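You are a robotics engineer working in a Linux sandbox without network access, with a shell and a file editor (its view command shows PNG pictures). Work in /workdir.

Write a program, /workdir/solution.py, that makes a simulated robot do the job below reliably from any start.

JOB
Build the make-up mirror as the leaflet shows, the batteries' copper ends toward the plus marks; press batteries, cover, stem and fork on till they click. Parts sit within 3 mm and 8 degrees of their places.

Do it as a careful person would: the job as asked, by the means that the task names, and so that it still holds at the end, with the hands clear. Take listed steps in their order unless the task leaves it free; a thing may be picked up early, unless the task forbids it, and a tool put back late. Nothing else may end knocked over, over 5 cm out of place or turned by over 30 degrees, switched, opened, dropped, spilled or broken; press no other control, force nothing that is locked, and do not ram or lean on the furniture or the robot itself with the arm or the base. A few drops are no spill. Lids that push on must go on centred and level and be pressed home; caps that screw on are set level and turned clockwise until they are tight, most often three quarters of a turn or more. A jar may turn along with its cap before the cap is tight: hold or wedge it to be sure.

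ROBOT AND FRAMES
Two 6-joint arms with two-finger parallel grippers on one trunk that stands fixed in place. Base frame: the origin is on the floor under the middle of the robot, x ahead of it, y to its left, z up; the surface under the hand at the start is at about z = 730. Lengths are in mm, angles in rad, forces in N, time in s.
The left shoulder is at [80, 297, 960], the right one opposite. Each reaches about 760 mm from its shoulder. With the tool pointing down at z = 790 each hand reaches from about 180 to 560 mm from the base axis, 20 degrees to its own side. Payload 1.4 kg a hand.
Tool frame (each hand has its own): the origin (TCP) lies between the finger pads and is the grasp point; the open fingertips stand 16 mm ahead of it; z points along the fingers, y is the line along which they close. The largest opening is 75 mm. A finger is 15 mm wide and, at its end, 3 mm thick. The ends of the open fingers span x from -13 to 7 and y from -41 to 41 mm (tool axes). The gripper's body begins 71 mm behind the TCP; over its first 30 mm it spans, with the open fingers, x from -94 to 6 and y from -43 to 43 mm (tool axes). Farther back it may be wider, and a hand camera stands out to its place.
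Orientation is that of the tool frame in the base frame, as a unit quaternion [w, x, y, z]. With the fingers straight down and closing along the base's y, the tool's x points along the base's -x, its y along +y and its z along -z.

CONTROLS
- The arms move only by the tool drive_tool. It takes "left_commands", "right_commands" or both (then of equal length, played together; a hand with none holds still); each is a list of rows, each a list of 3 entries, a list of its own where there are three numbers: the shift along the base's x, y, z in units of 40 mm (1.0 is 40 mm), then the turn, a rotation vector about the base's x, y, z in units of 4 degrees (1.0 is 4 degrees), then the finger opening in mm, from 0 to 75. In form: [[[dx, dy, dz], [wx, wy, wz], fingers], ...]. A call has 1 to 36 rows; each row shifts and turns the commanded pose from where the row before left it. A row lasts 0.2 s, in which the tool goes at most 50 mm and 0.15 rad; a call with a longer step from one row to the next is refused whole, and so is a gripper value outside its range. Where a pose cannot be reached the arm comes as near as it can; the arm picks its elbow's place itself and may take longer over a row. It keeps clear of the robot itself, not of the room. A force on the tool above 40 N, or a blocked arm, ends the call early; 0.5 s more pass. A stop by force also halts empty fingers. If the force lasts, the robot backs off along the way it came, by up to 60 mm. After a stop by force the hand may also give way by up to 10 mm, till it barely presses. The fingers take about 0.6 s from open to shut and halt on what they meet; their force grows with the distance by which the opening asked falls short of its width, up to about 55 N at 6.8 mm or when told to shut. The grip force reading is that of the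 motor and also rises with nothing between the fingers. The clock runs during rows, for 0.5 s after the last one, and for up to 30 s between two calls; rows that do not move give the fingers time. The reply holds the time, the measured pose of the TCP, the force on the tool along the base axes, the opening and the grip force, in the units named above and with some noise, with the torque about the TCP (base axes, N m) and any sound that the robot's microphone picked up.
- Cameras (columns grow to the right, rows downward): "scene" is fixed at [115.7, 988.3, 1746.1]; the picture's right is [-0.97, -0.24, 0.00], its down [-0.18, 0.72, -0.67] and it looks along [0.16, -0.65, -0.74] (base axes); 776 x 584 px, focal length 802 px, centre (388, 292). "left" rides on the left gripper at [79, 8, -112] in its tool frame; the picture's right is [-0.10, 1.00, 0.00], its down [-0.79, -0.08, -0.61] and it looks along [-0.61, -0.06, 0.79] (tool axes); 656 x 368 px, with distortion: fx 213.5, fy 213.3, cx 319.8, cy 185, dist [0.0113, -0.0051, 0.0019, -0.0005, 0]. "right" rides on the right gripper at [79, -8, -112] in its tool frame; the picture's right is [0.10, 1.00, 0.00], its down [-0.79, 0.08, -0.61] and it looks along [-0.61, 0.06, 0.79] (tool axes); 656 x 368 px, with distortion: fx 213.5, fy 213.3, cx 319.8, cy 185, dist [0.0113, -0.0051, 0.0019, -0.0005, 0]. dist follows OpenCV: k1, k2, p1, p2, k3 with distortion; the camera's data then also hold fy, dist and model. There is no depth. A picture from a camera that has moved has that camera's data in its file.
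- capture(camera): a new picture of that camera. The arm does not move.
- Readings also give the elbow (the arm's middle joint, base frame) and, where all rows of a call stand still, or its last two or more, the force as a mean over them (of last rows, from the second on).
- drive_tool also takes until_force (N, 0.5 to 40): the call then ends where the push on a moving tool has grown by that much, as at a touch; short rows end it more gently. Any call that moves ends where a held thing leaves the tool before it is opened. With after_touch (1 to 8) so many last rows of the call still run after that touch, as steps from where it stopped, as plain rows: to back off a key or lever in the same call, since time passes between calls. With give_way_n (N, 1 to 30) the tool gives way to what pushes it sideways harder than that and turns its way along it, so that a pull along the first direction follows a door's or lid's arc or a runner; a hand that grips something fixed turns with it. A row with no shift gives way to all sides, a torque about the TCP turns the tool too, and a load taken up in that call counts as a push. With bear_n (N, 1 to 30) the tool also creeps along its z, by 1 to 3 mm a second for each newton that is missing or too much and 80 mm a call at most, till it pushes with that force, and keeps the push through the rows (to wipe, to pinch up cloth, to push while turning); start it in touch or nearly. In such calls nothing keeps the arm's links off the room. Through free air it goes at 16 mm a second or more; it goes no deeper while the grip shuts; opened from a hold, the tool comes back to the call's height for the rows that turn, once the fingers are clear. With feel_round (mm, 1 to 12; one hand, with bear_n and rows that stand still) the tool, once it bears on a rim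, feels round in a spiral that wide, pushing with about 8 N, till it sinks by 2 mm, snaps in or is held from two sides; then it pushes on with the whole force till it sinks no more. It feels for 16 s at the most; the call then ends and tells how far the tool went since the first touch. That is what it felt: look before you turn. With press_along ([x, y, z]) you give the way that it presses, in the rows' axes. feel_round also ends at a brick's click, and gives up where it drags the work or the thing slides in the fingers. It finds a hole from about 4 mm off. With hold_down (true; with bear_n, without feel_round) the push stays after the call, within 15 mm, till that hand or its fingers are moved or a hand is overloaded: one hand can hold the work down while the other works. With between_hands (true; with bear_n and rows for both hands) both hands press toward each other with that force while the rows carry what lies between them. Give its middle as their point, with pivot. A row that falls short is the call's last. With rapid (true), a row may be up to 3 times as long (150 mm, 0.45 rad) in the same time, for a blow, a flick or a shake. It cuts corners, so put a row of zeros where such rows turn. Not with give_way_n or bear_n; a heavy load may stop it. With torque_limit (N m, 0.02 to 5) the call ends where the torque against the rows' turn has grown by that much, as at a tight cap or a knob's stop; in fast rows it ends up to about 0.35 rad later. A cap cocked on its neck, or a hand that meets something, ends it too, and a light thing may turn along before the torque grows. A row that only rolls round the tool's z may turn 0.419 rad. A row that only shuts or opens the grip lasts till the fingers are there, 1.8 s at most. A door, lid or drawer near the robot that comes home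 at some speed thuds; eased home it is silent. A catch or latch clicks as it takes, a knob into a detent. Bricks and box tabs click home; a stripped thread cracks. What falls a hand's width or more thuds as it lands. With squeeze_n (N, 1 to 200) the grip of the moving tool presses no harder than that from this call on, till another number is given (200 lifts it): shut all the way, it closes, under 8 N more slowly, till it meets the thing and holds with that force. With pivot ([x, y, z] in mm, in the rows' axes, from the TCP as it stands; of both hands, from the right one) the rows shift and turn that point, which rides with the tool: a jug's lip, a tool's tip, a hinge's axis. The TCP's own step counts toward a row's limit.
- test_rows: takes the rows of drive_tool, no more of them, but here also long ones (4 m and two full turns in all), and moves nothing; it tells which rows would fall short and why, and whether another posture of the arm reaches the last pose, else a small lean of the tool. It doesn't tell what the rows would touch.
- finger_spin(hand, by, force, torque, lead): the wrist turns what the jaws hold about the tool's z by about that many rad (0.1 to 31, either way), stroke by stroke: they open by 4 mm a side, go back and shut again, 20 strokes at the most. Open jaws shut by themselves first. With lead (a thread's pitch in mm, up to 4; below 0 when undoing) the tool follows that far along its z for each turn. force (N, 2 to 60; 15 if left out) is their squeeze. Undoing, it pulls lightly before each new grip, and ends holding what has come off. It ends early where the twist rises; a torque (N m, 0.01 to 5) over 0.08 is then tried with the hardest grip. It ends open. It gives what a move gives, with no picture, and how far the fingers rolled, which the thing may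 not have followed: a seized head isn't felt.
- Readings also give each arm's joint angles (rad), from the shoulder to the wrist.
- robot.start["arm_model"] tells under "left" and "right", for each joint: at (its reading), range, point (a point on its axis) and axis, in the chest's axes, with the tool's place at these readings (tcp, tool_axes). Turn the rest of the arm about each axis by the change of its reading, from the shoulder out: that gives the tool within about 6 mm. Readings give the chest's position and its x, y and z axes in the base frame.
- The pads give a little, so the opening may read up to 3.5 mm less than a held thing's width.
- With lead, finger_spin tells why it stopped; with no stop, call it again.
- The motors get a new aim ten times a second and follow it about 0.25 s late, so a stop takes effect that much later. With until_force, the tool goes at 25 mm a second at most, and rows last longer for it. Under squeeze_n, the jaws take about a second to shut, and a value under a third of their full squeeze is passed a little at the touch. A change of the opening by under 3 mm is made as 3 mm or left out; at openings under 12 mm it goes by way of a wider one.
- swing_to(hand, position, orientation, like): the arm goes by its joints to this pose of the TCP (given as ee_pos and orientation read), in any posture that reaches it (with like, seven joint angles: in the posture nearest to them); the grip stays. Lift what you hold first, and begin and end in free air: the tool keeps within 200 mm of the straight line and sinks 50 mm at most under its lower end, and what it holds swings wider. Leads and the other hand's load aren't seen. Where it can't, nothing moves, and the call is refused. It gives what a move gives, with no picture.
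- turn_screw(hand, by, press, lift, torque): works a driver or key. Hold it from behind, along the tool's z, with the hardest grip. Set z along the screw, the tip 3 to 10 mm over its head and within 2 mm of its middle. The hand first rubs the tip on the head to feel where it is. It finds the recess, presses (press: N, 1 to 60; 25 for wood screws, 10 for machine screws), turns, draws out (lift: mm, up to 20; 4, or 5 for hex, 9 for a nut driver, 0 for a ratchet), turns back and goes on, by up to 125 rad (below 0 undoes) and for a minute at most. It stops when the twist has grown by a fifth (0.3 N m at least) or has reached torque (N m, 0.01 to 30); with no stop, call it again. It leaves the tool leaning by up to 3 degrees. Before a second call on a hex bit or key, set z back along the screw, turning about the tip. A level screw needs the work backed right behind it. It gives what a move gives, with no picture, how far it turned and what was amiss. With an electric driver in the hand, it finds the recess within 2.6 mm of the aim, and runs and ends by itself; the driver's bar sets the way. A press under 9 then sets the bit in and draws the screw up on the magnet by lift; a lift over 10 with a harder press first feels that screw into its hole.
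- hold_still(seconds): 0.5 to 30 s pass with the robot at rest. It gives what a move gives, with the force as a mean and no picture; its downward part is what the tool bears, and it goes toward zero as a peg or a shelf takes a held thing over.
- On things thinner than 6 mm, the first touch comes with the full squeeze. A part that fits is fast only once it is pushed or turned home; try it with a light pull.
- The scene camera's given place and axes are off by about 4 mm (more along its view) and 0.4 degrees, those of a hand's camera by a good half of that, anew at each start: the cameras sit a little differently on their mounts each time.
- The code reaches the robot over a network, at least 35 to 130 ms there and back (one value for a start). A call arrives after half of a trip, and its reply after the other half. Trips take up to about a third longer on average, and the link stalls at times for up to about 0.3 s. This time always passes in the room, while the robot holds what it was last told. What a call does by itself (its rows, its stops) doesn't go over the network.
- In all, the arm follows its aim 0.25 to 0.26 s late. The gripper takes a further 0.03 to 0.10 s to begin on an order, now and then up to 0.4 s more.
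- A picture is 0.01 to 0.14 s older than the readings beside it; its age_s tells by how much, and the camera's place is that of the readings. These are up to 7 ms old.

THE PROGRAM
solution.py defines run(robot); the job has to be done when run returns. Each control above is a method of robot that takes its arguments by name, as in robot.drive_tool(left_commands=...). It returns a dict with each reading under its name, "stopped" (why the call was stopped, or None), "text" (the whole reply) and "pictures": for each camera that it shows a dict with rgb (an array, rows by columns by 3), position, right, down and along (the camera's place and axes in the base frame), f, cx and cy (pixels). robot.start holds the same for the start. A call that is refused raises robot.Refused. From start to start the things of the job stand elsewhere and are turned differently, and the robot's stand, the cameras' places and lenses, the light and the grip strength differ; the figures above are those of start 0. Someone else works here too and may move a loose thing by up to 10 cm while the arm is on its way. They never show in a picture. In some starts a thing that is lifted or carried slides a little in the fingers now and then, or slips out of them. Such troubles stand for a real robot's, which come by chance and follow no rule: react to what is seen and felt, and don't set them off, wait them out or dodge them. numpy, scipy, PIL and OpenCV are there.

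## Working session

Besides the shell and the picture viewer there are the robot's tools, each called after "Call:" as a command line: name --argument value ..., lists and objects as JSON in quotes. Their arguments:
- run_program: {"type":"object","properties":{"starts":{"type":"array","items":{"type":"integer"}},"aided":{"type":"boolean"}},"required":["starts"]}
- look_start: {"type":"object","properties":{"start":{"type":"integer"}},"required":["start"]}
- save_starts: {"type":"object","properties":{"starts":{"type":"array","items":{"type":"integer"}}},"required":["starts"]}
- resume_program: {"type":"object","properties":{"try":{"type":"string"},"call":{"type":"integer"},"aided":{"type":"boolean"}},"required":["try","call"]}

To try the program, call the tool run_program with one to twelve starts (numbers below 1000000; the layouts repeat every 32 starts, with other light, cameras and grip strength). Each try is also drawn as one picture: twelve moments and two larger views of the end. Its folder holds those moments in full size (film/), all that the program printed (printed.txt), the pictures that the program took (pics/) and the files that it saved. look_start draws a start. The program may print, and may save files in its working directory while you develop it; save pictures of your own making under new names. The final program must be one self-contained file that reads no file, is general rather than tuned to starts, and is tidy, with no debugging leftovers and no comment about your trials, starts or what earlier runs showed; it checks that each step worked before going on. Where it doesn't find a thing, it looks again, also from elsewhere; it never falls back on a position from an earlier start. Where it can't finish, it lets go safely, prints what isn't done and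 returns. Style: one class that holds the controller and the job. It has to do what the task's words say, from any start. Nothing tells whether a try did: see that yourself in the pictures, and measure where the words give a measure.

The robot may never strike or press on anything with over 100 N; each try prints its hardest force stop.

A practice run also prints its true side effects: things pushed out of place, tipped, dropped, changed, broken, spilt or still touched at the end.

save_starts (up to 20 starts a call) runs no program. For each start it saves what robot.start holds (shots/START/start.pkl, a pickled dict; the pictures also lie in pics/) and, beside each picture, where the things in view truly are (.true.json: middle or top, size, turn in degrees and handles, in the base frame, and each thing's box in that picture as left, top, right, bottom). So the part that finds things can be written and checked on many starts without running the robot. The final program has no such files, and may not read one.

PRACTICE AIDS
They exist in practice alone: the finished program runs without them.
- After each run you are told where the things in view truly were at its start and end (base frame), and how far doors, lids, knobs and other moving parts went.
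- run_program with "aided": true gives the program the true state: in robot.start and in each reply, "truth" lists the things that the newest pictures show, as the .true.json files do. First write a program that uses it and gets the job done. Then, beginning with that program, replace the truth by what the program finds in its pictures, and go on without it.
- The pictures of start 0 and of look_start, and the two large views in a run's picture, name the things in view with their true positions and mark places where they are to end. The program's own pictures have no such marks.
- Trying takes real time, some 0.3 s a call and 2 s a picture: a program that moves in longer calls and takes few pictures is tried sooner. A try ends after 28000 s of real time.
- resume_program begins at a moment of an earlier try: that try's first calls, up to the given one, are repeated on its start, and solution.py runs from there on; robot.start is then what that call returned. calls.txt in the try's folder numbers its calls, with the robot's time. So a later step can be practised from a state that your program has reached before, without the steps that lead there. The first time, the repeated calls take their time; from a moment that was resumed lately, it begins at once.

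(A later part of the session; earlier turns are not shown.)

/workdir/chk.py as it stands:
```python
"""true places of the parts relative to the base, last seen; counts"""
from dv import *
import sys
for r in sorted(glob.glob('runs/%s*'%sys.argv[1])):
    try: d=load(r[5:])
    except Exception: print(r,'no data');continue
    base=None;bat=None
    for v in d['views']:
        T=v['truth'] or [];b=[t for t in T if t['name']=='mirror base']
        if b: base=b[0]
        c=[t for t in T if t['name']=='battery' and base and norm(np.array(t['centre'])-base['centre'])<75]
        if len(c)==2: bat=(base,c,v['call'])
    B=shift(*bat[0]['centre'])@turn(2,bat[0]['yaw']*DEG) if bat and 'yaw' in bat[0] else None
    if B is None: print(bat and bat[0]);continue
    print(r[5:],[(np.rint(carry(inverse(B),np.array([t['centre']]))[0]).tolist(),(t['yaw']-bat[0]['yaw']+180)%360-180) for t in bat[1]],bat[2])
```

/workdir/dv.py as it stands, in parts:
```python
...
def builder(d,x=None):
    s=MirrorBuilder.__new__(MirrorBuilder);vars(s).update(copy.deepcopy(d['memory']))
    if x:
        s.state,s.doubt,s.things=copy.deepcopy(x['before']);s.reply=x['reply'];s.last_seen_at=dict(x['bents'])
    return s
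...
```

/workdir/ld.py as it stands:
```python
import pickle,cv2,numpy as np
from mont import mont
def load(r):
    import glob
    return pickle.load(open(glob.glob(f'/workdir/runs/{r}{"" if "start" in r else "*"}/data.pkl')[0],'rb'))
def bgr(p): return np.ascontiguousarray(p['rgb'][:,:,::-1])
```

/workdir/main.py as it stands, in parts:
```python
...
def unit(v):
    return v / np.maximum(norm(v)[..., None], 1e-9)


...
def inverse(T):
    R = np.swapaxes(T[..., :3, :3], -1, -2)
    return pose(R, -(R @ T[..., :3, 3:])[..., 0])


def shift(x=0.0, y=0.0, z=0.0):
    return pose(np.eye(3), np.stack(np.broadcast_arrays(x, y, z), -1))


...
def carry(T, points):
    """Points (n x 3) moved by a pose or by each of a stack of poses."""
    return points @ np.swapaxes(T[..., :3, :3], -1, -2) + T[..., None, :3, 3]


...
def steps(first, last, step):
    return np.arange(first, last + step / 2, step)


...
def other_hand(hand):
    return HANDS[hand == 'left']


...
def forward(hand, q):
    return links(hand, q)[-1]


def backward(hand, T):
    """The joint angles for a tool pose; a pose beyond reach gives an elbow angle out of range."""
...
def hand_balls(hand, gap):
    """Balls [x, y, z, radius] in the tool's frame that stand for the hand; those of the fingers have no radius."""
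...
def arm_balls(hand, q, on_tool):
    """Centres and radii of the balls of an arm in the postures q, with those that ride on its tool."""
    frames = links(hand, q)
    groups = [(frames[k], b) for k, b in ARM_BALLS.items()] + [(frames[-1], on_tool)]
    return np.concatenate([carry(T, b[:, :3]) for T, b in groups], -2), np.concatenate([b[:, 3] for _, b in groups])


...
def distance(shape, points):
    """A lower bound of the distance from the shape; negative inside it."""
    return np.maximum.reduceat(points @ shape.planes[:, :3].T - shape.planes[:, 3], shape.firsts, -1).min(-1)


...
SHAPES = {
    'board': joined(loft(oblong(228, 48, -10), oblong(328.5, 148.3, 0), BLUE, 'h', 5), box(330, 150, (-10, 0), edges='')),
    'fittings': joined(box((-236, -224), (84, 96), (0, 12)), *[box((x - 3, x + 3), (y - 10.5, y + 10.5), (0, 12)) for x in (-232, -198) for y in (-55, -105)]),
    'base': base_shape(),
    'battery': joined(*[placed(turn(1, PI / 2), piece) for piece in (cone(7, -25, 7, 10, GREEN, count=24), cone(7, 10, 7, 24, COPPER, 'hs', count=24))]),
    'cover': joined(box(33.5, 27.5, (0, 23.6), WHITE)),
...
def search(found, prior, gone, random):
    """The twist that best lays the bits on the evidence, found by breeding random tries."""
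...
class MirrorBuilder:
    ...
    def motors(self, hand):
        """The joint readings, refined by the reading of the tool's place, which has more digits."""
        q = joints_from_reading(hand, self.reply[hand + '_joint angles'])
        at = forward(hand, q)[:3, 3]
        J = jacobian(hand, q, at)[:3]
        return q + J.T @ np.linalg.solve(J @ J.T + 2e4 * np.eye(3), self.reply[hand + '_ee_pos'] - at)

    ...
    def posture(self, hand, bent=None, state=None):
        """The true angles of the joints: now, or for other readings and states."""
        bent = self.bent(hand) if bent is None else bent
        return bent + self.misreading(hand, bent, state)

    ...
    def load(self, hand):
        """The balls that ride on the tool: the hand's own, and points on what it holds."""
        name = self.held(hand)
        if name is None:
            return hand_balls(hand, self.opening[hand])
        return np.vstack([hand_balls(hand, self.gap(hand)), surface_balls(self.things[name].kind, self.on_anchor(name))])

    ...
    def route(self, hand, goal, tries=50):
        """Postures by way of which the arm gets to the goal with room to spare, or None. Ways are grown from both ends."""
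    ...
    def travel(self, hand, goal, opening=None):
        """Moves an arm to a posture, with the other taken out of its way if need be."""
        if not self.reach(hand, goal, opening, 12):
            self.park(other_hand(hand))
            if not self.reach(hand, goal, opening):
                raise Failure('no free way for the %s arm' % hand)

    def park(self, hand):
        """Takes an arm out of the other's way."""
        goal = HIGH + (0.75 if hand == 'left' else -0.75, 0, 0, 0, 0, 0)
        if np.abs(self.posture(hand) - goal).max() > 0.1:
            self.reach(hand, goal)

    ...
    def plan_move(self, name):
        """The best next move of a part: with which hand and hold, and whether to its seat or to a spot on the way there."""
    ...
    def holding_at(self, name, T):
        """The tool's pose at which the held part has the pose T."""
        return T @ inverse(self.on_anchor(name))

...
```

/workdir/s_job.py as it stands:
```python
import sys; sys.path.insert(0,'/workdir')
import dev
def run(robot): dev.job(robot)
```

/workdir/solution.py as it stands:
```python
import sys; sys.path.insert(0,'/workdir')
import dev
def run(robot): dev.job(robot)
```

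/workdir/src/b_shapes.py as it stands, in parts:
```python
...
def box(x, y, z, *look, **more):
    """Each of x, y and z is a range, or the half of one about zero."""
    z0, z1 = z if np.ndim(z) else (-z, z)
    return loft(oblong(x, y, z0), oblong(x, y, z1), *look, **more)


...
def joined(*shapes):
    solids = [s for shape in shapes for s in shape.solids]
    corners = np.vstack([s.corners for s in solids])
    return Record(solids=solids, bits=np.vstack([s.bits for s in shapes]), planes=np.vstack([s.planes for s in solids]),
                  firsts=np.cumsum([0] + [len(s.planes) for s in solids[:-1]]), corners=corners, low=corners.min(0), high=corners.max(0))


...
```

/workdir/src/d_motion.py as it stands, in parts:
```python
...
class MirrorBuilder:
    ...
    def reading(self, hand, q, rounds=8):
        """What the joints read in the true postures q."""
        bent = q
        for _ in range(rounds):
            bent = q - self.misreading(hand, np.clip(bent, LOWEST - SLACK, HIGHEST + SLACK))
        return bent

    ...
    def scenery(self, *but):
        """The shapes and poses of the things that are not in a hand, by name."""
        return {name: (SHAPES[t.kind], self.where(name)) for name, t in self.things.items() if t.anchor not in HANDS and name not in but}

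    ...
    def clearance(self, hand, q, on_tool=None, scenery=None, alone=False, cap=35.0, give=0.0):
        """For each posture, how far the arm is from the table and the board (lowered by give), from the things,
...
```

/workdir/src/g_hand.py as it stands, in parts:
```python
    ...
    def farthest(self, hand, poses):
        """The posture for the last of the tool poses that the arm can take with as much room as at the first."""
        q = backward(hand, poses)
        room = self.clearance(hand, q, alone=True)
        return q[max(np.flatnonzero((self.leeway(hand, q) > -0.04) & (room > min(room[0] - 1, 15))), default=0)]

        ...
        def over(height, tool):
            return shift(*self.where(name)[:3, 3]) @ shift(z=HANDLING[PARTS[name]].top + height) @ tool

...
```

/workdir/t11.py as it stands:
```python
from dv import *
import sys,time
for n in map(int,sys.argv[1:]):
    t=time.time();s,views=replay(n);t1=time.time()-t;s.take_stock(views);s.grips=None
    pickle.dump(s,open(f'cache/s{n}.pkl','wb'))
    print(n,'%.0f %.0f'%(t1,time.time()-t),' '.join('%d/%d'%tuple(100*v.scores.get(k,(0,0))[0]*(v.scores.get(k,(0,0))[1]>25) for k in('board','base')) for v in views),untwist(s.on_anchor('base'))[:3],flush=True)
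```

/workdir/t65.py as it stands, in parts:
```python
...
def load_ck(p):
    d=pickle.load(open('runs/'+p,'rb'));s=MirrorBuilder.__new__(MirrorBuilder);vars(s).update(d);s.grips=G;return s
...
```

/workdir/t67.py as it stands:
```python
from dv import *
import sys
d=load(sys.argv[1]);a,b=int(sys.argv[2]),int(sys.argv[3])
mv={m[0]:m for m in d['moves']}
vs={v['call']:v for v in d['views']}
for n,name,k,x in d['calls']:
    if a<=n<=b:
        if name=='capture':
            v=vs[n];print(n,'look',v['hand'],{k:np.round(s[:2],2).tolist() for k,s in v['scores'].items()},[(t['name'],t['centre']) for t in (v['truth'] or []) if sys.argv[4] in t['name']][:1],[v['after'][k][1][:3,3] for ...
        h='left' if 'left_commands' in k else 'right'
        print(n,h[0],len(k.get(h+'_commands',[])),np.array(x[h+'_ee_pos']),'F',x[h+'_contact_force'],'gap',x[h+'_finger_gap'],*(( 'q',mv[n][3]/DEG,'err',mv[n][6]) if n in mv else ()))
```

```bash
cd /workdir && export OMP_NUM_THREADS=1 OPENBLAS_NUM_THREADS=1; cat > t77.py <<'E'
from dv import *
import re,collections
from scipy.optimize import least_squares
o=pickle.load(open('runs/039_start1/body.pkl','rb'));B=[];OK=[]
for Ts,gap,t in o:
    m=re.search(r"row (\d+): the arm would meet the robot's body; short by ([\d.]+) mm and ([\d.]+)",t)
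    if m:
        k=int(m[1])-10
        if k<1: continue
        u=unit(Ts[1,:3,3]-Ts[0,:3,3]);B.append((shift(*-u*float(m[2]))@Ts[k],gap,u[2]<-.5))
    elif 'every' in t: OK.append((Ts,gap))
rows=[]
for T,gap,down in B:
    c,r=arm_balls('left',backward('left',T),hand_balls('left',gap));dd=distance(SHAPES['stand'],c)-r;k=dd.argmin()
    rows.append((tuple(carry(inverse(T),c[k][None])[0].round()) if k>=15 else ('arm',k),down,c[k][[0,2]].round(),round(dd[k]),gap))
cam=[r for r in rows if r[0]==(87,8,-121)]
print(len(rows),len(cam));print('down',sorted([tuple(r[2].astype(int).tolist()) for r in cam if r[1]]));print('side',sorted([tuple(r[2].astype(int).tolist()) for r in cam if not r[1]],key=lambda p:p[1]))
print([(tuple(int(v) if not isinstance(v,str) else v for v in r[0]),int(r[1]),r[2].astype(int).tolist(),r[3]) for r in rows if r[0]!=(87,8,-121)])
E
python t77.py
```

```text
181 105
down [(114, 875), (116, 874), (117, 873), (120, 875), (120, 878), (122, 872), (122, 877), (124, 875), (124, 876), (129, 874), (129, 874), (131, 874), (131, 876), (132, 873), (132, 874), (134, 877), (135, 876), (138, 874), (140, 873), (140, 875), (140, 877), (141, 878), (142, 875), (142, 876), (143, 873), (144, 877), (146, 874), (146, 878), (148, 875), (148, 876), (148, 877), (149, 873), (149, 874), (149, 876), (150, 875), (150, 877), (150, 877), (150, 877), (151, 877), (153, 872), (156, 876), (157, 873), (157, 874), (157, 877), (157, 877), (159, 876), (162, 871), (162, 871), (162, 875), (164, 874), (165, 873), (165, 874), (167, 876), (167, 876), (168, 873), (169, 871), (169, 873), (170, 874), (171, 863), (171, 868), (171, 873), (172, 867), (173, 865), (173, 869), (173, 870), (176, 861), (176, 863), (176, 865), (178, 849)]
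side [(178, 809), (181, 823), (181, 829), (178, 838), (180, 841), (180, 842), (180, 846), (180, 846), (179, 847), (177, 848), (181, 848), (179, 848), (178, 851), (178, 852), (185, 852), (180, 853), (181, 853), (181, 855), (179, 856), (180, 860), (171, 864), (175, 864), (174, 866), (178, 866), (175, 866), (167, 869), (170, 869), (169, 870), (169, 870), (166, 871), (167, 872), (170, 874), (163, 874), (158, 874), (164, 876), (174, 877)]
[((-94, -61, -50), 0, [164, 810], -1), ((55, 5, -121), 1, [178, 868], 13), ((-18, -41, -4), 1, [172, 854], 8), ((7, -2, 16), 0, [180, 771], 15), ((7, -19, 8), 0, [169, 779], 4), ((7, -56, -40), 1, [168, 849], 3), ((7, 47, -20), 0, [164, 782], -1), ((-3, 35, 16), 1, [164, 857], 11), ((-94, -24, -45), 1, [161, 852], 6), ((-3, 17, 16), 1, [183, 848], 18), ((7, -19, 8), 0, [171, 777], 6), ((7, -41, -50), 0, [175, 818], 10), ((-2, -35, -74), 1, [184, 834], 9), ((-24, -44, -10), 1, [172, 857], 11), ((-2, -35, -74), 0, [186, 856], 11), ((7, 37, 16), 0, [165, 788], 0), ((-2, 35, -74), 1, [181, 883], 27), ((-2, 35, -74), 1, [197, 873], 22), ((-86, -35, -74), 0, [187, 839], 12), ((7, -61, -60), 0, [164, 831], -1), ((-94, -41, -60), 1, [184, 861], 19), ((7, -19, 8), 0, [173, 775], 8), ((7, 17, 16), 0, [172, 781], 7), ((-44, 61, -50), 0, [164, 782], -1), ((-2, 35, -74), 0, [191, 822], 16), ((-69, -36, -40), 0, [182, 865], 19), ((-94, -39, -45), 1, [157, 852], 6), ((7, -56, -40), 0, [164, 836], -1), ((-94, 0, -45), 1, [166, 845], 1), ((-2, 35, -74), 0, [183, 836], 8), ((7, -31, -30), 1, [180, 856], 15), ((-48, -51, -30), 1, [171, 854], 8), ((-86, 35, -74), 0, [191, 843], 16), ((7, -38, 12), 0, [162, 787], -3), ((7, -3, 12), 0, [175, 772], 10), ((7, -3, 16), 0, [194, 774], 29), ((7, -61, -60), 0, [165, 806], 0), ((-86, -35, -74), 0, [193, 799], 18), ((-94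, 23, -45), 1, [132, 860], 14), ((7, -36, -40), 1, [179, 851], 14), ((-3, -15, 16), 1, [182, 886], 40), ((-48, -17, -30), 1, [189, 872], 26), ((-94, -61, -50), 0, [164, 820], -1), ((-94, 38, -45), 1, [132, 859], 13), ((7, 61, -50), 1, [175, 831], 10), ((-48, 51, -30), 1, [169, 851], 5), ((7, 61, -50), 0, [164, 820], -1), ((7, -61, -50), 0, [175, 777], 10), ((7, -61, -60), 0, [162, 839], -3), ((-2, -35, -74), 0, [183, 860], 8), ((-94, -61, -50), 0, [164, 831], -1), ((7, -51, -30), 1, [168, 844], 3), (('arm', 0), 1, [80, 960], 48), ((7, -61, -50), 1, [172, 847], 7), ((-2, 35, -74), 0, [185, 854], 10), ((-2, -35, -74), 0, [188, 848], 13), ((7, -56, -40), 1, [169, 847], 4), ((-2, 35, -74), 0, [199, 832], 24), ((-2, -35, -74), 0, [193, 835], 18), ((7, -26, -50), 1, [181, 867], 21), ((-86, -35, -74), 1, [190, 879], 23), ((7, -61, -60), 0, [167, 806], 2), ((-2, -35, -74), 0, [185, 845], 10), ((-94, 0, -45), 1, [183, 862], 18), ((7, 41, -50), 0, [172, 816], 7), ((-69, -56, -40), 1, [164, 854], 8), ((7, 41, -50), 0, [185, 835], 20), ((-44, 0, -150), 0, [187, 877], 0), ((-24, -44, -10), 1, [173, 853], 8), ((-86, -35, -74), 0, [180, 810], 5), ((-94, 41, -50), 0, [179, 789], 14), ((7, 9, -10), 0, [178, 767], 13), ((-24, 43, -10), 1, [169, 848], 4), ((7, 56, -40), 0, [161, 788], -4), ((-80, 58, -43), 1, [170, 850], 5), ((-2, 35, -74), 0, [188, 800], 13)]
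```

```bash
cd /workdir && export OMP_NUM_THREADS=1 OPENBLAS_NUM_THREADS=1; cat t12.py; ./ed <<'E'
@@ src/b_shapes.py
<<<<
    'unseen parts':
====
    'fence': joined(box((-110, 166), 470, (774, 860), edges='')),
    'unseen parts':
>>>>
<<<<
def swung(degrees):
====
def fenced(centres, radii):
    """How far the balls of an arm stay from the zone about the stand that the robot will not be told to enter."""
    return (distance(SHAPES['fence'], centres) - radii).min(-1)


def swung(degrees):
>>>>
@@ src/d_motion.py
<<<<
        few = np.flatnonzero((radii > 12)
====
        close = fenced(centres, radii) < least + 25
        if close.any():
            least[close] = np.minimum(least[close], fenced(*arm_balls(hand, self.reading(hand, q[close], 1), on_tool)))
        few = np.flatnonzero((radii > 12)
>>>>
<<<<
        centres, radii = arm_balls(hand, q, self.load(hand) if on_tool is None else on_tool)
====
        on_tool = self.load(hand) if on_tool is None else on_tool
        centres, radii = arm_balls(hand, q, on_tool)
>>>>
@@ src/g_hand.py
<<<<
        stand = {'stand': self.scenery()['stand']}
        for goal in goals:
            room = self.clearance(hand, goal[None], hand_balls(hand, 0), stand, give=500)[0]
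            if self.heard_click or room < -10 or (goal < LOWEST - SLACK).any() or (goal > HIGHEST + SLACK).any():
====
        for goal in goals:
            room = fenced(*arm_balls(hand, goal, hand_balls(hand, 0)))
            if self.heard_click or room < -10 or (goal < LOWEST - SLACK).any() or (goal > HIGHEST + SLACK).any():
>>>>
E
python t67.py 038_start110 266 294 fork | cut -c1-180
```

```text
from dv import *
import sys,time
G={k:grips(k) for k in ALIKE}
for n in map(int,sys.argv[1:]):
    s=pickle.load(open(f'cache/s{n}.pkl','rb'));s.grips=G;out=[];t=time.time()
    for name in PARTS:
        o=name[:4]+':'
        for k in range(3):
            m=s.plan_move(name) if name in s.things else Record(cost=np.inf)
            if np.isinf(m.cost): o+='FAIL';m=Record(goal=s.seats(name)[len(s.seats(name))//2],seated=True)
            else:
                tl=lambda T:np.arccos(min(1,-T[2,2]))/DEG
                o+='%s%d/%d(%.1f)'%(m.hand[0].upper(),tl(m.tool),tl(m.goal@m.hold['pose']),m.cost)
            s.put(name,PARTS[name],m.goal,spread(1,1),'base')
            if m.seated: break
        out.append(o)
    print(n,'x%d'%s.where('base')[0,3],' '.join(out),'%.0fs'%(time.time()-t),s.lost or '',flush=True)
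266 l 3 [411.1 -60.8 914.8] F [-2.9, 0.6, 2.5] gap 9.6 q [-62.87  37.1  122.64 -70.6   57.81  -0.27] err [0.09 1.09 6.13]
267 l 2 [411.4 -60.7 915.5] F [-0.2, -1.0, 0.0] gap 9.6
268 l 3 [411.5 -60.6 915.6] F [0.3, -0.7, -0.8] gap 26.6
269 l 8 [367.6 -56.  916.8] F [0.7, -2.0, -1.7] gap 26.6 q [-68.31  34.08 128.6  -73.46  63.43  -0.17] err [2.01 1.3  1.01]
270 look left {'stem': [0.36, 61.28], 'fork': [0.46, 442.8]} [('mirror fork', [417.0, 2.0, 897.0])] [array([418.51,  -0.99, 847.8 ])]
271 r 29 [410.1   5.2 920.5] F [1.7, 2.2, 0.2] gap 0.0 q [ 46.18  37.73  68.93  68.96  -1.43 104.24] err [-1.57  2.02 -3.28]
272 look right {'board': [0.69, 212.67], 'base': [0.83, 206.13], 'stem': [0.26, 71.94], 'fork': [0.45, 485.63]} [('mirror fork', [417.0, 2.0, 897.0])] [array([418.52,  -1.21, 848.0
273 r 6 [413.6   1.6 899.5] F [0.9, 1.2, 0.6] gap 0.0 q [ 45.79  37.8   73.59  63.84  -1.47 104.28] err [ 0.53 -0.25  0.78]
274 r 5 [414.3   3.1 891.8] F [-0.8, 0.2, 4.9] gap 0.0 q [ 45.65  37.99  74.96  61.83  -1.47 104.29] err [ 2.35 -0.01  3.72]
275 r 3 [413.9   3.3 891. ] F [-0.9, -0.3, 6.2] gap 0.0
276 r 2 [414.8   2.8 892.8] F [-2.6, -1.6, 0.5] gap 0.0
277 r 4 [413.1   4.1 904.3] F [0.5, 0.7, -1.7] gap 0.0 q [ 45.68  37.96  72.43  64.78  -1.47 104.25] err [ 2.04  0.03 -0.27]
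278 r 6 [412.5   0.  930.4] F [-1.0, 0.1, -0.4] gap 0.0 q [ 45.69  37.5   67.2   71.18  -1.48 104.26] err [ 0.26 -0.83 -3.92]
279 r 36 [ 257.1 -479.7 1045.4] F [1.1, -0.2, 1.2] gap 0.0 q [-43.03 -10.84  99.91  68.78  -0.26   0.08] err [ 0.62 -2.09 -0.79]
280 l 27 [431.2 -11.1 990.7] F [1.5, -1.7, 0.2] gap 0.0 q [-37.99   4.73 127.32 -17.86   5.83  81.1 ] err [-1.37  2.09  0.28]
281 look left {'board': [0.56, 72.67], 'base': [0.89, 58.66], 'stem': [0.28, 130.52], 'fork': [0.59, 475.1]} [('mirror fork', [417.0, 2.0, 897.0])] [array([418.58,  -1.09, 848.13])
282 l 23 [500.4  20.9 916.6] F [-1.5, -0.3, 0.1] gap 0.0 q [-30.11  43.67  59.9   50.72 -17.5  -30.65] err [-3.2  -0.56 -2.24]
283 look left {'board': [0.69, 113.33], 'base': [0.82, 64.98], 'stem': [0.28, 55.81], 'fork': [0.49, 429.31]} [('mirror fork', [417.0, 2.0, 897.0])] [array([418.51,  -1.08, 848.27]
284 l 26 [ 249.5  476.1 1042.2] F [1.2, -0.2, 2.2] gap 0.0 q [ 43.07 -11.76 100.28  69.     0.16   0.33] err [-1.56 -0.51  1.01]
285 r 35 [411.    1.3 918.4] F [-1.5, -1.6, -1.0] gap 0.0 q [48.13 38.3  69.35 66.15 -6.93 87.31] err [-0.9  -1.46 -4.38]
286 look right {'board': [0.71, 175.47], 'base': [0.89, 157.48], 'stem': [0.26, 59.65], 'fork': [0.43, 419.62]} [('mirror fork', [417.0, 2.0, 897.0])] [array([418.53,  -1.18, 848.2
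287 r 6 [410.4   4.7 894.7] F [-0.7, 0.5, 1.3] gap 0.0 q [48.27 39.04 73.59 60.75 -7.22 86.82] err [-0.03  0.15 -2.8 ]
288 r 4 [412.4   4.3 892. ] F [-0.8, 0.7, 3.4] gap 0.0 q [48.58 39.08 74.26 59.71 -7.84 86.85] err [0.23 1.56 4.86]
289 r 3 [412.1   4.3 891. ] F [-2.1, -0.2, 10.1] gap 0.0
290 r 3 [411.3   4.5 889.5] F [-2.0, -0.2, 12.9] gap 0.0
291 r 3 [410.7   4.6 887.8] F [-1.2, 0.0, 16.8] gap 0.0
292 r 3 [411.6   5.9 892.8] F [-0.9, -2.1, -0.1] gap 0.0
293 r 4 [411.9   3.4 901.8] F [0.3, -0.1, -0.9] gap 0.0 q [48.33 39.13 72.03 62.51 -7.18 86.98] err [-0.34  0.75 -1.85]
294 r 6 [406.7   5.7 928.5] F [0.5, 0.0, -1.0] gap 0.0 q [48.65 38.6  66.8  68.67 -7.08 86.24] err [ 1.73  0.56 -3.07]
```

```bash
cd /workdir && export OMP_NUM_THREADS=1 OPENBLAS_NUM_THREADS=1; cat > t78.py <<'E'
from t65 import *
d=load('038_start110');x=[v for v in d['views'] if v['call']==272][0];s=builder(d,x);h='right'
for n in (271,274,275):
    s.reply=[c for c in d['calls'] if c[0]==n][0][3];s.order={h:s.motors(h) for h in HANDS}
    q=s.motors(h);print(n,q/DEG,s.posture(h)/DEG,[s.clearance(h,qq[None],hand_balls(h,0),{},give=500) for qq in(q,s.posture(h))],(HIGHEST+SLACK)/DEG)
E
python t78.py; (python t12.py $(seq 0 15) > o1.txt & python t12.py $(seq 16 31) > o2.txt; wait); cat o1.txt o2.txt
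```

```text
271 [ 46.27  37.01  69.4   68.14   0.38 101.58] [ 46.21  37.64  68.95  68.93  -1.51 104.3 ] [array([7.76]), array([8.77])] [143.24 114.59 169.02  87.09  84.8  117.46]
274 [ 45.71  37.42  75.38  60.99   0.39 101.53] [ 45.59  38.01  74.98  61.77  -1.5  104.32] [array([8.64]), array([4.42])] [143.24 114.59 169.02  87.09  84.8  117.46]
275 [ 45.72  37.49  75.43  60.93   0.51 101.52] [ 45.6   38.07  75.04  61.71  -1.38 104.31] [array([8.82]), array([4.62])] [143.24 114.59 169.02  87.09  84.8  117.46]
0 x422 firs:L10/0(2.8) seco:L0/0(1.0) cove:L15/16(0.7) dish:R9/10(0.3) stem:L11/20(5.1)L40/50(2.2) fork:L5/10(5.1)L20/70(2.5) mirr:L42/42(2.3) 5s 
1 x448 firs:L1/0(1.0) seco:L0/0(0.9) cove:L0/0(0.6) dish:R2/10(0.2) stem:L41/50(2.8) fork:L5/10(6.0)L30/59(3.5) mirr:R24/24(2.2) 6s 
2 x370 firs:L1/0(2.6) seco:L19/24(2.4) cove:L3/0(1.8) dish:R0/0(0.3) stem:L51/40(2.2) fork:L27/70(4.5) mirr:R24/24(2.7) 3s 
3 x412 firs:L11/11(1.6) seco:L0/0(1.4) cove:L0/0(0.3) dish:R0/0(0.3) stem:R12/21(5.1)L50/40(2.1) fork:L24/70(4.3) mirr:R30/29(3.6) 5s 
4 x481 firs:L0/0(0.9) seco:L0/0(1.1) cove:L2/0(0.3) dish:R20/20(0.5) stem:R26/13(5.7)L50/40(2.2) fork:L33/50(4.5)L10/10(1.2) mirr:FAIL 5s 
5 x493 firs:L34/36(6.0)L11/11(1.3) seco:L10/0(4.2)L11/11(1.1) cove:L16/15(0.5) dish:R9/9(0.3) stem:R22/70(3.8) fork:L34/40(6.2)R39/49(2.3) mirr:R30/29(2.0) 9s 
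6 x519 firs:L20/10(5.9)R12/15(1.9) seco:R38/47(9.2)R15/24(1.5) cove:L16/24(0.9) dish:R5/10(0.3) stem:R21/70(3.7) fork:L48/49(6.5)R40/50(2.3) mirr:R24/24(2.3) 10s 
7 x479 firs:L11/12(2.3) seco:L12/0(5.2)L12/12(1.1) cove:L6/15(2.2)L8/8(0.5) dish:R10/10(0.3) stem:R43/50(3.2) fork:L27/70(4.0) mirr:R30/30(3.3) 7s 
8 x448 firs:L20/10(2.3) seco:L12/12(1.4) cove:L2/0(0.4) dish:L16/20(0.4) stem:L48/46(11.9)R50/40(3.3) fork:L33/59(6.3)L10/10(1.2) mirr:FAIL 9s 
9 x420 firs:L20/3(5.0)R12/12(1.1) seco:R24/24(2.4) cove:R8/8(0.3) dish:R2/10(0.2) stem:L32/70(4.2) fork:R40/50(2.5) mirr:R18/18(0.8) 4s 
10 x465 firs:L30/0(6.8)L12/12(1.1) seco:L15/12(2.1) cove:L11/24(0.8) dish:R1/0(0.3) stem:R55/40(3.2) fork:L13/80(4.2) mirr:R24/24(3.6) 7s 
11 x388 firs:L24/24(2.7) seco:L2/0(1.1) cove:L8/8(3.0) dish:R14/40(1.1) stem:R10/15(5.4)L42/50(2.2) fork:R41/40(2.2) mirr:R18/18(0.7) 4s 
12 x544 firs:R24/25(2.5) seco:L1/15(1.8) cove:L32/32(1.6) dish:FAIL stem:R31/23(6.7)R50/40(2.4) fork:R53/40(2.9) mirr:R43/42(6.9) 5s {'dish'}
13 x458 firs:L0/0(1.1) seco:L23/24(1.8) cove:L24/24(0.7) dish:R2/10(0.3) stem:L52/40(2.2) fork:L31/50(3.9) mirr:FAIL 3s 
14 x417 firs:L10/5(6.0)L0/0(0.9) seco:L0/0(1.8) cove:L1/0(0.3) dish:R1/0(0.2) stem:R18/31(5.8)L50/40(2.6) fork:L19/29(6.4)R30/60(3.5) mirr:R24/24(2.5) 7s 
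15 x467 firs:L0/0(0.9) seco:L0/0(0.9) cove:L25/24(0.8) dish:R0/0(0.3) stem:L41/50(3.4) fork:L24/29(7.0)R30/59(3.6) mirr:FAIL 7s 
16 x503 firs:R14/14(4.6)R11/11(1.2) seco:R10/9(1.1) cove:R33/47(2.7) dish:R9/9(0.3) stem:R41/50(2.4) fork:L22/69(4.1) mirr:R30/29(2.6) 4s 
17 x412 firs:L0/0(1.0) seco:L0/0(1.0) cove:L40/40(2.1) dish:R1/0(0.2) stem:R12/21(5.6)L43/50(2.9) fork:R30/60(2.6) mirr:R18/18(0.7) 6s 
18 x513 firs:L10/20(3.9) seco:R10/15(1.5) cove:L18/16(0.7) dish:R9/10(0.3) stem:R21/70(3.8) fork:L12/80(4.0) mirr:FAIL 6s 
19 x491 firs:L13/11(1.1) seco:L0/0(1.1) cove:L36/48(5.4) dish:R20/19(0.4) stem:R42/50(3.5) fork:L42/50(5.7)L19/19(1.3) mirr:R36/36(2.3) 4s 
20 x576 firs:L40/25(2.8) seco:L40/47(9.1)L23/15(2.0) cove:L7/16(1.0) dish:R2/20(0.9) stem:FAIL fork:L22/70(5.2) mirr:FAIL 8s 
21 x496 firs:L42/51(7.7)R4/12(1.0) seco:L14/16(4.7)R12/12(1.1) cove:R8/8(0.4) dish:R0/0(0.3) stem:R11/1(5.9)R50/40(2.1) fork:R28/60(3.8) mirr:R24/24(1.7) 8s 
22 x412 firs:L0/0(0.7) seco:L0/0(1.3) cove:L5/7(0.7) dish:R1/0(0.3) stem:R4/3(4.8)L50/40(2.2) fork:L51/40(4.7)L10/10(1.2) mirr:FAIL 6s 
23 x399 firs:L0/0(0.7) seco:L6/15(4.7)R8/0(0.7) cove:L0/0(0.3) dish:R0/0(0.2) stem:R53/40(3.3) fork:L18/80(4.3) mirr:R24/24(1.0) 7s 
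24 x525 firs:L10/29(3.8) seco:L25/25(2.2) cove:L41/40(2.3) dish:R9/10(0.3) stem:R32/70(4.0) fork:L19/70(7.7) mirr:R30/29(3.8) 6s 
25 x484 firs:L26/28(5.8)L0/0(1.1) seco:L0/0(0.8) cove:L11/0(0.4) dish:R7/10(0.4) stem:R43/50(7.9)R20/70(3.8) fork:L27/70(4.0) mirr:FAIL 11s 
26 x544 firs:L11/12(1.2) seco:L38/47(6.9)L3/12(1.1) cove:L0/0(0.4) dish:R46/60(9.3)L20/20(0.5) stem:L48/50(3.0) fork:L17/19(6.5)R30/60(3.5) mirr:FAIL 9s 
27 x383 firs:L15/12(2.1) seco:L0/0(1.2) cove:L9/24(4.7)L0/0(0.2) dish:R22/40(1.0) stem:R54/40(4.1) fork:L10/19(6.2)L30/60(3.5) mirr:R18/18(1.3) 8s 
28 x460 firs:L10/10(2.2) seco:L15/12(3.1) cove:L4/16(0.5) dish:R0/0(0.3) stem:R21/70(3.8) fork:L45/50(2.3) mirr:L54/54(4.7) 6s 
29 x395 firs:L1/0(0.9) seco:R26/28(4.8)L0/0(0.9) cove:L1/0(0.3) dish:R0/0(0.2) stem:L45/50(2.4) fork:L16/80(5.3) mirr:R18/18(0.8) 5s 
30 x410 firs:L1/0(0.9) seco:L3/0(1.5) cove:L32/39(2.1) dish:R0/0(0.3) stem:R41/50(2.7) fork:L26/69(4.0) mirr:R24/23(2.8) 4s 
31 x445 firs:L9/11(1.8) seco:L11/11(3.3) cove:L8/15(0.5) dish:R8/9(0.4) stem:L51/39(2.2) fork:L2/0(6.0)L29/59(3.5) mirr:FAIL 6s 
```

```bash
cd /workdir && export OMP_NUM_THREADS=1 OPENBLAS_NUM_THREADS=1; ./ed <<'E'
@@ src/g_hand.py
<<<<
            room = fenced(*arm_balls(hand, goal, hand_balls(hand, 0)))
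====
            room = self.clearance(hand, self.posture(hand, goal)[None], hand_balls(hand, 0), {}, give=500)[0]
>>>>
<<<<
        self.travel(hand, self.farthest(hand, over(HOVER + steps(0, 20, 10), tool)), 0)
        if self.clearance(hand, backward(hand, over(steps(-60, 0, 20), tool)), scenery={}, give=500).min() < 10:
            self.park(other_hand(hand))
====
        if self.clearance(hand, backward(hand, over(steps(-60, 20, 20), tool)), scenery={}, give=500).min() < 20:
            self.park(other_hand(hand))
        self.travel(hand, self.farthest(hand, over(HOVER + steps(0, 20, 10), tool)), 0)
>>>>
E
sed -i "s/s.put(name,PARTS\[name\],m.goal,spread(1,1),'base')/s.put(name,PARTS[name],s.where(s.seat_of[name][0])@s.seat_of[name][1] if m.seated else m.goal,spread(1,1),'base')/" t12.py t65.py
python t12.py 20 8 4; grep -h "plan stem" runs/034_start84/log.txt runs/037_start104/log.txt; cp s_job.py solution.py
```

```text
20 x576 firs:L40/25(2.8) seco:L40/47(9.1)L23/15(2.0) cove:L7/16(1.0) dish:R2/20(0.9) stem:FAIL fork:L22/70(5.2) mirr:FAIL 8s 
8 x448 firs:L20/10(2.3) seco:L12/12(1.4) cove:L2/0(0.4) dish:L16/20(0.4) stem:L48/46(11.9)R50/40(3.3) fork:L33/59(6.3)L10/10(1.2) mirr:R48/48(3.2) 8s 
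4 x481 firs:L0/0(0.9) seco:L0/0(1.1) cove:L2/0(0.3) dish:R20/20(0.5) stem:R26/13(5.7)L50/40(2.2) fork:L33/50(4.5)L10/10(1.2) mirr:R54/54(4.0) 4s 
  163 plan stem r w18 tilt 36 11 cost 11.6 spot
  171 plan stem r w18 tilt False 6 cost 5.2 spot
  178 plan stem r w18 tilt 21 70 cost 3.7 seat
  150 plan stem l w30 tilt 49 45 cost 10.2 spot
  152 plan stem r w18 tilt 37 6 cost 7.2 spot
  162 plan stem r w18 tilt False 7 cost 3.8 spot
  169 plan stem r w18 tilt 42 50 cost 3.6 seat
```

Call:
run_program --starts '[111,112,113,115]' --aided true

```text
start 111: the program ran to its end; ended at 519 s after 260 calls; force stops 0; side effects: none; picture: runs/040_start111/film.png
truly, at the start (base frame, mm): earring dish middle [316.0, -205.0, 752.0], turned -123.0 degrees; round mirror middle [530.0, -161.0, 799.0], turned -92.0 degrees; battery middle [449.0, 253.0, 747.0], turned 157.0 degrees; battery middle [321.0, 135.0, 747.0], turned -65.0 degrees; battery cover middle [588.0, 98.0, 752.0], turned 22.0 degrees; mirror stem middle [478.0, -113.0, 754.0], turned -7.0 degrees; mirror fork middle [587.0, 260.0, 750.0], turned 134.0 degrees
truly, at the end (base frame, mm): earring dish middle [470.0, 1.0, 774.0], turned 151.0 degrees; round mirror middle [472.0, 67.0, 934.0], turned -92.0 degrees; battery cover middle [474.0, 130.0, 774.0], turned -92.0 degrees; mirror stem middle [472.0, 66.0, 812.0], turned 88.0 degrees; mirror fork middle [472.0, 66.0, 896.0], turned 88.0 degrees
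+Pfirs +Pseco +Pcove +dish +Pstem ~+Pfork +mirr dish  real 1186 cpu 53

start 112: the program ran to its end; ended at 509 s after 251 calls; force stops 0; side effects: none; picture: runs/040_start112/film.png
truly, at the start (base frame, mm): earring dish middle [440.0, -376.0, 752.0], turned 67.0 degrees; round mirror middle [557.0, -344.0, 799.0], turned -92.0 degrees; battery middle [363.0, 128.0, 747.0], turned -97.0 degrees; battery middle [366.0, -9.0, 747.0], turned -66.0 degrees; battery cover middle [636.0, -91.0, 751.0], turned -174.0 degrees; mirror stem middle [357.0, -334.0, 754.0], turned 167.0 degrees; mirror fork middle [563.0, 168.0, 751.0], turned 159.0 degrees; mirror base middle [502.0, -116.0, 758.0], turned -92.0 degrees; blue work board middle [482.0, -115.0, 766.0], turned -92.0 degrees
truly, at the end (base frame, mm): earring dish middle [500.0, -181.0, 774.0], turned 81.0 degrees; round mirror middle [502.0, -116.0, 934.0], turned -92.0 degrees; battery cover middle [505.0, -53.0, 774.0], turned -92.0 degrees; mirror stem middle [502.0, -117.0, 812.0], turned -92.0 degrees; mirror fork middle [502.0, -117.0, 896.0], turned 88.0 degrees
+Pfirs [67 second battery is not where it was]+Pseco -+Pcove +dish +Pstem +Pfork +mirr dish  real 1160 cpu 53

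start 113: the program ran to its end; ended at 614 s after 302 calls; force stops 0; side effects: none; picture: runs/040_start113/film.png
truly, at the start (base frame, mm): earring dish middle [360.0, -337.0, 752.0], turned -33.0 degrees; round mirror middle [489.0, -293.0, 799.0], turned -88.0 degrees; battery middle [380.0, 90.0, 747.0], turned -98.0 degrees; battery middle [525.0, 199.0, 747.0], turned -89.0 degrees; battery cover middle [599.0, -8.0, 742.0], turned -58.0 degrees; mirror stem middle [548.0, -129.0, 749.0], turned 17.0 degrees; mirror fork middle [513.0, 80.0, 749.0], turned -61.0 degrees; mirror base middle [415.0, -71.0, 758.0], turned -88.0 degrees; blue work board middle [395.0, -72.0, 766.0], turned -88.0 degrees
truly, at the end (base frame, mm): earring dish middle [418.0, -134.0, 774.0], turned 142.0 degrees; round mirror middle [415.0, -70.0, 934.0], turned -88.0 degrees; battery cover middle [412.0, -7.0, 774.0], turned -88.0 degrees; mirror stem middle [415.0, -71.0, 812.0], turned 92.0 degrees; mirror fork middle [415.0, -71.0, 896.0], turned 92.0 degrees
+Pfirs +Pseco ---+Pcove +dish ~+Pstem ~[220 ree way for the right arm]~[220 ree way for the right arm]~[220 ree way for the right arm]~+Pfork +mirr dish  real 1510 cpu 76

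start 115: the program ran to its end; ended at 556 s after 284 calls; force stops 0; side effects: none; picture: runs/040_start115/film.png
truly, at the start (base frame, mm): earring dish middle [586.0, -283.0, 752.0], turned 13.0 degrees; round mirror middle [533.0, -234.0, 799.0], turned -96.0 degrees; battery middle [288.0, 186.0, 737.0], turned -44.0 degrees; battery middle [443.0, 307.0, 747.0], turned -63.0 degrees; battery cover middle [646.0, 83.0, 748.0], turned 93.0 degrees; mirror stem middle [487.0, -153.0, 754.0], turned -69.0 degrees; mirror fork middle [560.0, 258.0, 751.0], turned -59.0 degrees
truly, at the end (base frame, mm): earring dish middle [485.0, -67.0, 774.0], turned 52.0 degrees; round mirror middle [490.0, -3.0, 934.0], turned -95.0 degrees; battery cover middle [496.0, 60.0, 774.0], turned 84.0 degrees; mirror stem middle [490.0, -4.0, 812.0], turned -96.0 degrees; mirror fork middle [490.0, -4.0, 896.0], turned -95.0 degrees
+Pfirs +Pseco -+Pcove +dish --+Pstem ~+Pfork +mirr dish  real 1318 cpu 53
```

```bash
cd /workdir && export OMP_NUM_THREADS=1 OPENBLAS_NUM_THREADS=1; sed -n '/second battery DONE/,/cover DONE/p;/stem DONE/,/fork DONE/p' runs/040_start113/log.txt | cut -c1-200; echo;  sed -n '/second battery DONE/,/cover DONE/p;/dish DONE/,/stem DONE/p' runs/040_start115/log.txt | cut -c1-200; echo; sed -n '/second battery DONE/,/cover DONE/p' runs/040_start112/log.txt | cut -c1-200; python t73.py cover old 040; python chk.py 038; python chk.py 040
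```

```text
  83 second battery DONE  t=156
  83 plan cover l w55 tilt 40 40 cost 2.1 seat
  103 peck False t3(-0.3 1.0 19.2) (3.1 2.5 16.0) j(4.0 -0.2 15.6)
  111 peck False t1(1.4 0.6 18.8) (2.5 2.5 16.0) j(2.6 2.5 16.0)
  118 peck False t1(-0.9 -0.0 16.7) (1.7 1.2 15.2) j(1.0 1.7 15.2)
  127 peck True t1(0.8 -0.6 19.9) (0.9 2.0 15.2) j(-0.8 -0.3 9.8) j(-0.9 -0.3 3.9) (1.3 -0.6 1.5)
  131 press True 3 16N[ 1.3  1.2 -0.9]
  134 upset cover [ 7.7 -5.4  2.1  3.4 -7.   6.2] 0.47
  134 cover DONE  t=231
  211 stem DONE  t=397
  211 plan fork r w10 tilt 49 40 cost 5.0 spot
  220 plan fork r w10 tilt False 40 cost 3.1 spot
  220 TROUBLE no free way for the right arm
  220 plan fork r w10 tilt False 40 cost 3.1 spot
  220 TROUBLE no free way for the right arm
  220 plan fork r w10 tilt False 40 cost 3.2 spot
  220 TROUBLE no free way for the right arm
  220 plan fork r w10 tilt False 40 cost 3.2 spot
  228 plan fork r w10 tilt 10 10 cost 1.1 seat
  250 peck True t3(0.8 -0.4 20.0) (0.0 0.9 12.8) j(-0.2 -1.0 3.9) (0.1 0.3 2.2)
  264 press True 4 22N[-0.6  0.6 -2.4]
  266 fork DONE  t=527

  84 second battery DONE  t=158
  84 plan cover l w67 tilt 36 48 cost 5.6 seat
  95 upset cover [-0.4 -1.1 -3.1 -6.   1.  -0. ] 0.50
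  102 peck False t0(0.2 -0.8 21.0) (0.0 1.3 14.5) j(-0.4 2.8 14.2) j(-1.3 2.2 13.7)
  105 upset cover [-0.   1.9  3.1  1.5 -0.   0.1] 0.79
  111 peck True t1(0.2 0.1 20.7) (0.0 1.0 14.7) j(-0.6 -0.5 11.4) j(-0.9 -0.4 9.0) (-0.6 0.6 2.1)
  116 press True 4 24N[ 0.8  1.1 -1.3]
  119 cover DONE  t=218
  144 dish DONE [ 0.1  0.9  0.6  0.3 -0.2 -0.2] t=269
  144 plan stem r w18 tilt 42 50 cost 3.6 seat
  146 plan stem r w18 tilt 52 40 cost 2.5 seat
  167 peck False t0(-0.3 0.2 19.7) (-0.1 -0.3 13.4) j(-0.7 -0.2 13.5) j(-0.4 -0.0 13.5)
  177 peck False t4(-2.2 2.2 23.2) (-3.1 1.6 15.9) j(-2.7 1.8 16.2)
  183 peck True t0(0.0 -0.6 19.2) (-2.1 -0.5 14.6) j(-0.4 -0.5 3.5) (-0.9 -0.3 2.5)
  189 press True 5 22N[-1.5 -0.8 -2.2]
  192 stem DONE  t=357
  283 dish DONE [ 0.   0.9  0.6  0.2 -0.  -0.2] t=551

  96 second battery DONE  t=193
  96 plan cover r w55 tilt 33 48 cost 2.7 seat
  114 peck False t1(0.1 -0.4 20.6) (-1.4 1.8 16.1) j(-0.2 2.8 16.0)
  117 upset cover [ 1.5 -0.2  0.2 -0.1  1.7 -0.1] 0.48
  120 peck True t0(0.2 0.5 20.1) (0.8 0.9 7.4) (-0.8 0.2 2.3)
  124 press True 3 16N[ 0.7  0.  -1.5]
  127 cover DONE  t=244
040_start111 95o67(-1 1|-1) 98o66(0 1|-1) 100o50(1 1|-1)
040_start112 104o57(-5 1|0) 107o68(-5 1|0) 109o67(-5 1|0) 115o68(-5 1|-1) 117S48!(-3 1|1)
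040_start113 92o49(-2 1|0) 94o43(-1 1|-1) 96o44(-2 0|0) 104o43(-2 0|0) 106S40(-2 0|-0) 112o41(-1 1|-0) 113S39(-2 1|-0) 119o44(-1 0|-0) 121S53(-1 0|-0)
040_start115 93o57(2 1|-0) 95o50!(3 -2|5) 97o41(3 -3|-6) 103o32(1 -2|-2) 105S79!(1 0|-1)
038_start106 [([-64.0, -13.0, 15.0], 0.0), ([-63.0, 14.0, 15.0], 0.0)] 263
038_start107 [([-64.0, -13.0, 15.0], 0.0), ([-63.0, 12.0, 15.0], 0.0)] 304
038_start109 [([-64.0, -14.0, 15.0], 0.0), ([-64.0, 12.0, 15.0], 0.0)] 262
038_start110 [([-64.0, -13.0, 15.0], 0.0), ([-64.0, 13.0, 15.0], 0.0)] 326
040_start111 [([-64.0, -13.0, 15.0], 0.0), ([-63.0, 13.0, 15.0], 0.0)] 259
040_start112 [([-65.0, -12.0, 15.0], -1.0), ([-65.0, 14.0, 15.0], -1.0)] 250
040_start113 [([-64.0, -14.0, 15.0], 0.0), ([-64.0, 12.0, 15.0], 0.0)] 301
040_start115 [([-64.0, -14.0, 15.0], 0.0), ([-65.0, 12.0, 15.0], 0.0)] 283
```

```bash
cd /workdir && export OMP_NUM_THREADS=1 OPENBLAS_NUM_THREADS=1; cat > t78.py <<'E'
from t65 import *
import time
s=load_ck('040_start113/ck_220.pkl');h='right';name='fork'
def why(q):
    o={n:s.clearance(h,q[None],None,{n:t},True,cap=90.,give=500 if n!='board' else 0)[0] for n,t in s.scenery().items()};o['other']=s.clearance(h,q[None],None,{},cap=90.,give=500)[0];o['none']=s.clearance(h,q[None],None,{},True,cap=90.,give=500)[0]
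    return {k:round(v) for k,v in o.items() if v<35}
print(s.posture(h)/DEG,why(s.posture(h)),s.posture('left')/DEG)
for k in range(5):
    m=s.plan_move(name);g=s.farthest(h,s.holding_at(name,shift(z=12+steps(0,20,10))@m.goal));t=time.time()
    print(g/DEG,forward(h,g)[:3,3],why(g),[None if w is None else len(w) for w in (s.route(h,g,50) for _ in range(4))],time.time()-t)
E
python t78.py
```

```text
[ 50.3   52.44  86.7   -5.81 -16.47 -14.73] {'stand': 34, 'leaflet': 34, 'board': 20, 'base': 20, 'fittings': 12, 'rack': 34, 'mirror': 34, 'stem': 34, 'dish': 34, 'cover': 26, 'first battery': 34, 'second battery': 34, 'other': 34, 'none': 34} [ 43.01 -11.81  99.88  69.37  -0.14   0.03]
[ -17.05   23.66  125.5    23.17   39.74 -101.54] [ 421.22 -264.88  850.63] {'stand': 34, 'leaflet': 34, 'board': 32, 'base': 34, 'fittings': 34, 'rack': 34, 'mirror': 21, 'stem': 34, 'dish': 34, 'cover': 34, 'first battery': 34, 'second battery': 34, 'other': 34, 'none': 34} [3, 3, 3, 3] 7.0689404010772705
[-33.17  21.05 129.48  24.74  40.12 -96.97] [ 394.05 -350.46  850.63] {'stand': 34, 'leaflet': 34, 'board': 32, 'base': 34, 'fittings': 34, 'rack': 34, 'mirror': 34, 'stem': 34, 'dish': 34, 'cover': 34, 'first battery': 34, 'second battery': 34, 'other': 34, 'none': 34} [None, 3, None, 3] 9.295293807983398
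[-36.93  21.62 128.51  30.43  40.35 -88.79] [ 375.64 -360.6   850.63] {'stand': 34, 'leaflet': 34, 'board': 32, 'base': 34, 'fittings': 34, 'rack': 34, 'mirror': 34, 'stem': 34, 'dish': 34, 'cover': 34, 'first battery': 34, 'second battery': 34, 'other': 34, 'none': 34} [None, None, None, None] 10.512834310531616
[-29.2   31.15 113.07  43.21  39.77 -78.12] [ 404.72 -332.87  850.63] {'stand': 34, 'leaflet': 34, 'board': 32, 'base': 34, 'fittings': 34, 'rack': 34, 'mirror': 33, 'stem': 34, 'dish': 34, 'cover': 34, 'first battery': 34, 'second battery': 34, 'other': 34, 'none': 34} [None, None, None, None] 10.716084957122803
[ 25.63  28.44 120.26  59.72 -29.93  43.03] [ 286.83 -312.08  850.63] {'stand': 34, 'leaflet': 34, 'board': 32, 'base': 34, 'fittings': 34, 'rack': 34, 'mirror': 29, 'stem': 30, 'dish': 34, 'cover': 34, 'first battery': 34, 'second battery': 34, 'other': 34, 'none': 34} [None, 3, 3, 3] 8.151294946670532
```

```bash
cd /workdir && export OMP_NUM_THREADS=1 OPENBLAS_NUM_THREADS=1; ./ed <<'E'
@@ src/b_shapes.py
<<<<
    """How far the balls of an arm stay from the zone about the stand that the robot will not be told to enter."""
    return (distance(SHAPES['fence'], centres) - radii).min(-1)
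====
    """How far the balls of an arm, but for the shoulder's, stay from the zone about the stand that the robot won't enter."""
    return (distance(SHAPES['fence'], centres) - radii)[..., 1:].min(-1)
>>>>
@@ src/d_motion.py
<<<<
            i, j = np.nonzero(near)
====
            i, j = np.nonzero(near & (np.arange(len(radii)) > 0))
>>>>
E
python t78.py | cut -c1-200
```

```text
[ 50.3   52.44  86.7   -5.81 -16.47 -14.73] {'board': 20, 'base': 20, 'fittings': 12, 'cover': 26} [ 43.01 -11.81  99.88  69.37  -0.14   0.03]
[ -17.05   23.66  125.5    23.17   39.74 -101.54] [ 421.22 -264.88  850.63] {'board': 32, 'mirror': 21} [3, 4, 3, 4] 1.1166422367095947
[-17.87  24.12 124.7   24.53  39.89 -99.95] [ 420.57 -269.25  850.63] {'board': 32, 'mirror': 22} [4, 3, 3, 3] 1.0183348655700684
[-12.44  23.5  125.58  27.54  40.23 -94.87] [ 399.45 -230.63  850.63] {'board': 32, 'base': 29, 'mirror': 31} [3, 3, 3, 3] 1.105635643005371
[-37.24  27.83 118.48  33.36  40.35 -90.15] [ 408.29 -387.4   850.63] {'board': 32, 'mirror': 29} [3, 3, 3, 3] 0.6525604724884033
[-37.74  32.2  111.3   44.54  39.68 -77.17] [ 398.68 -386.11  850.63] {'board': 32, 'mirror': 33} [3, 3, 3, 3] 0.677060604095459
```

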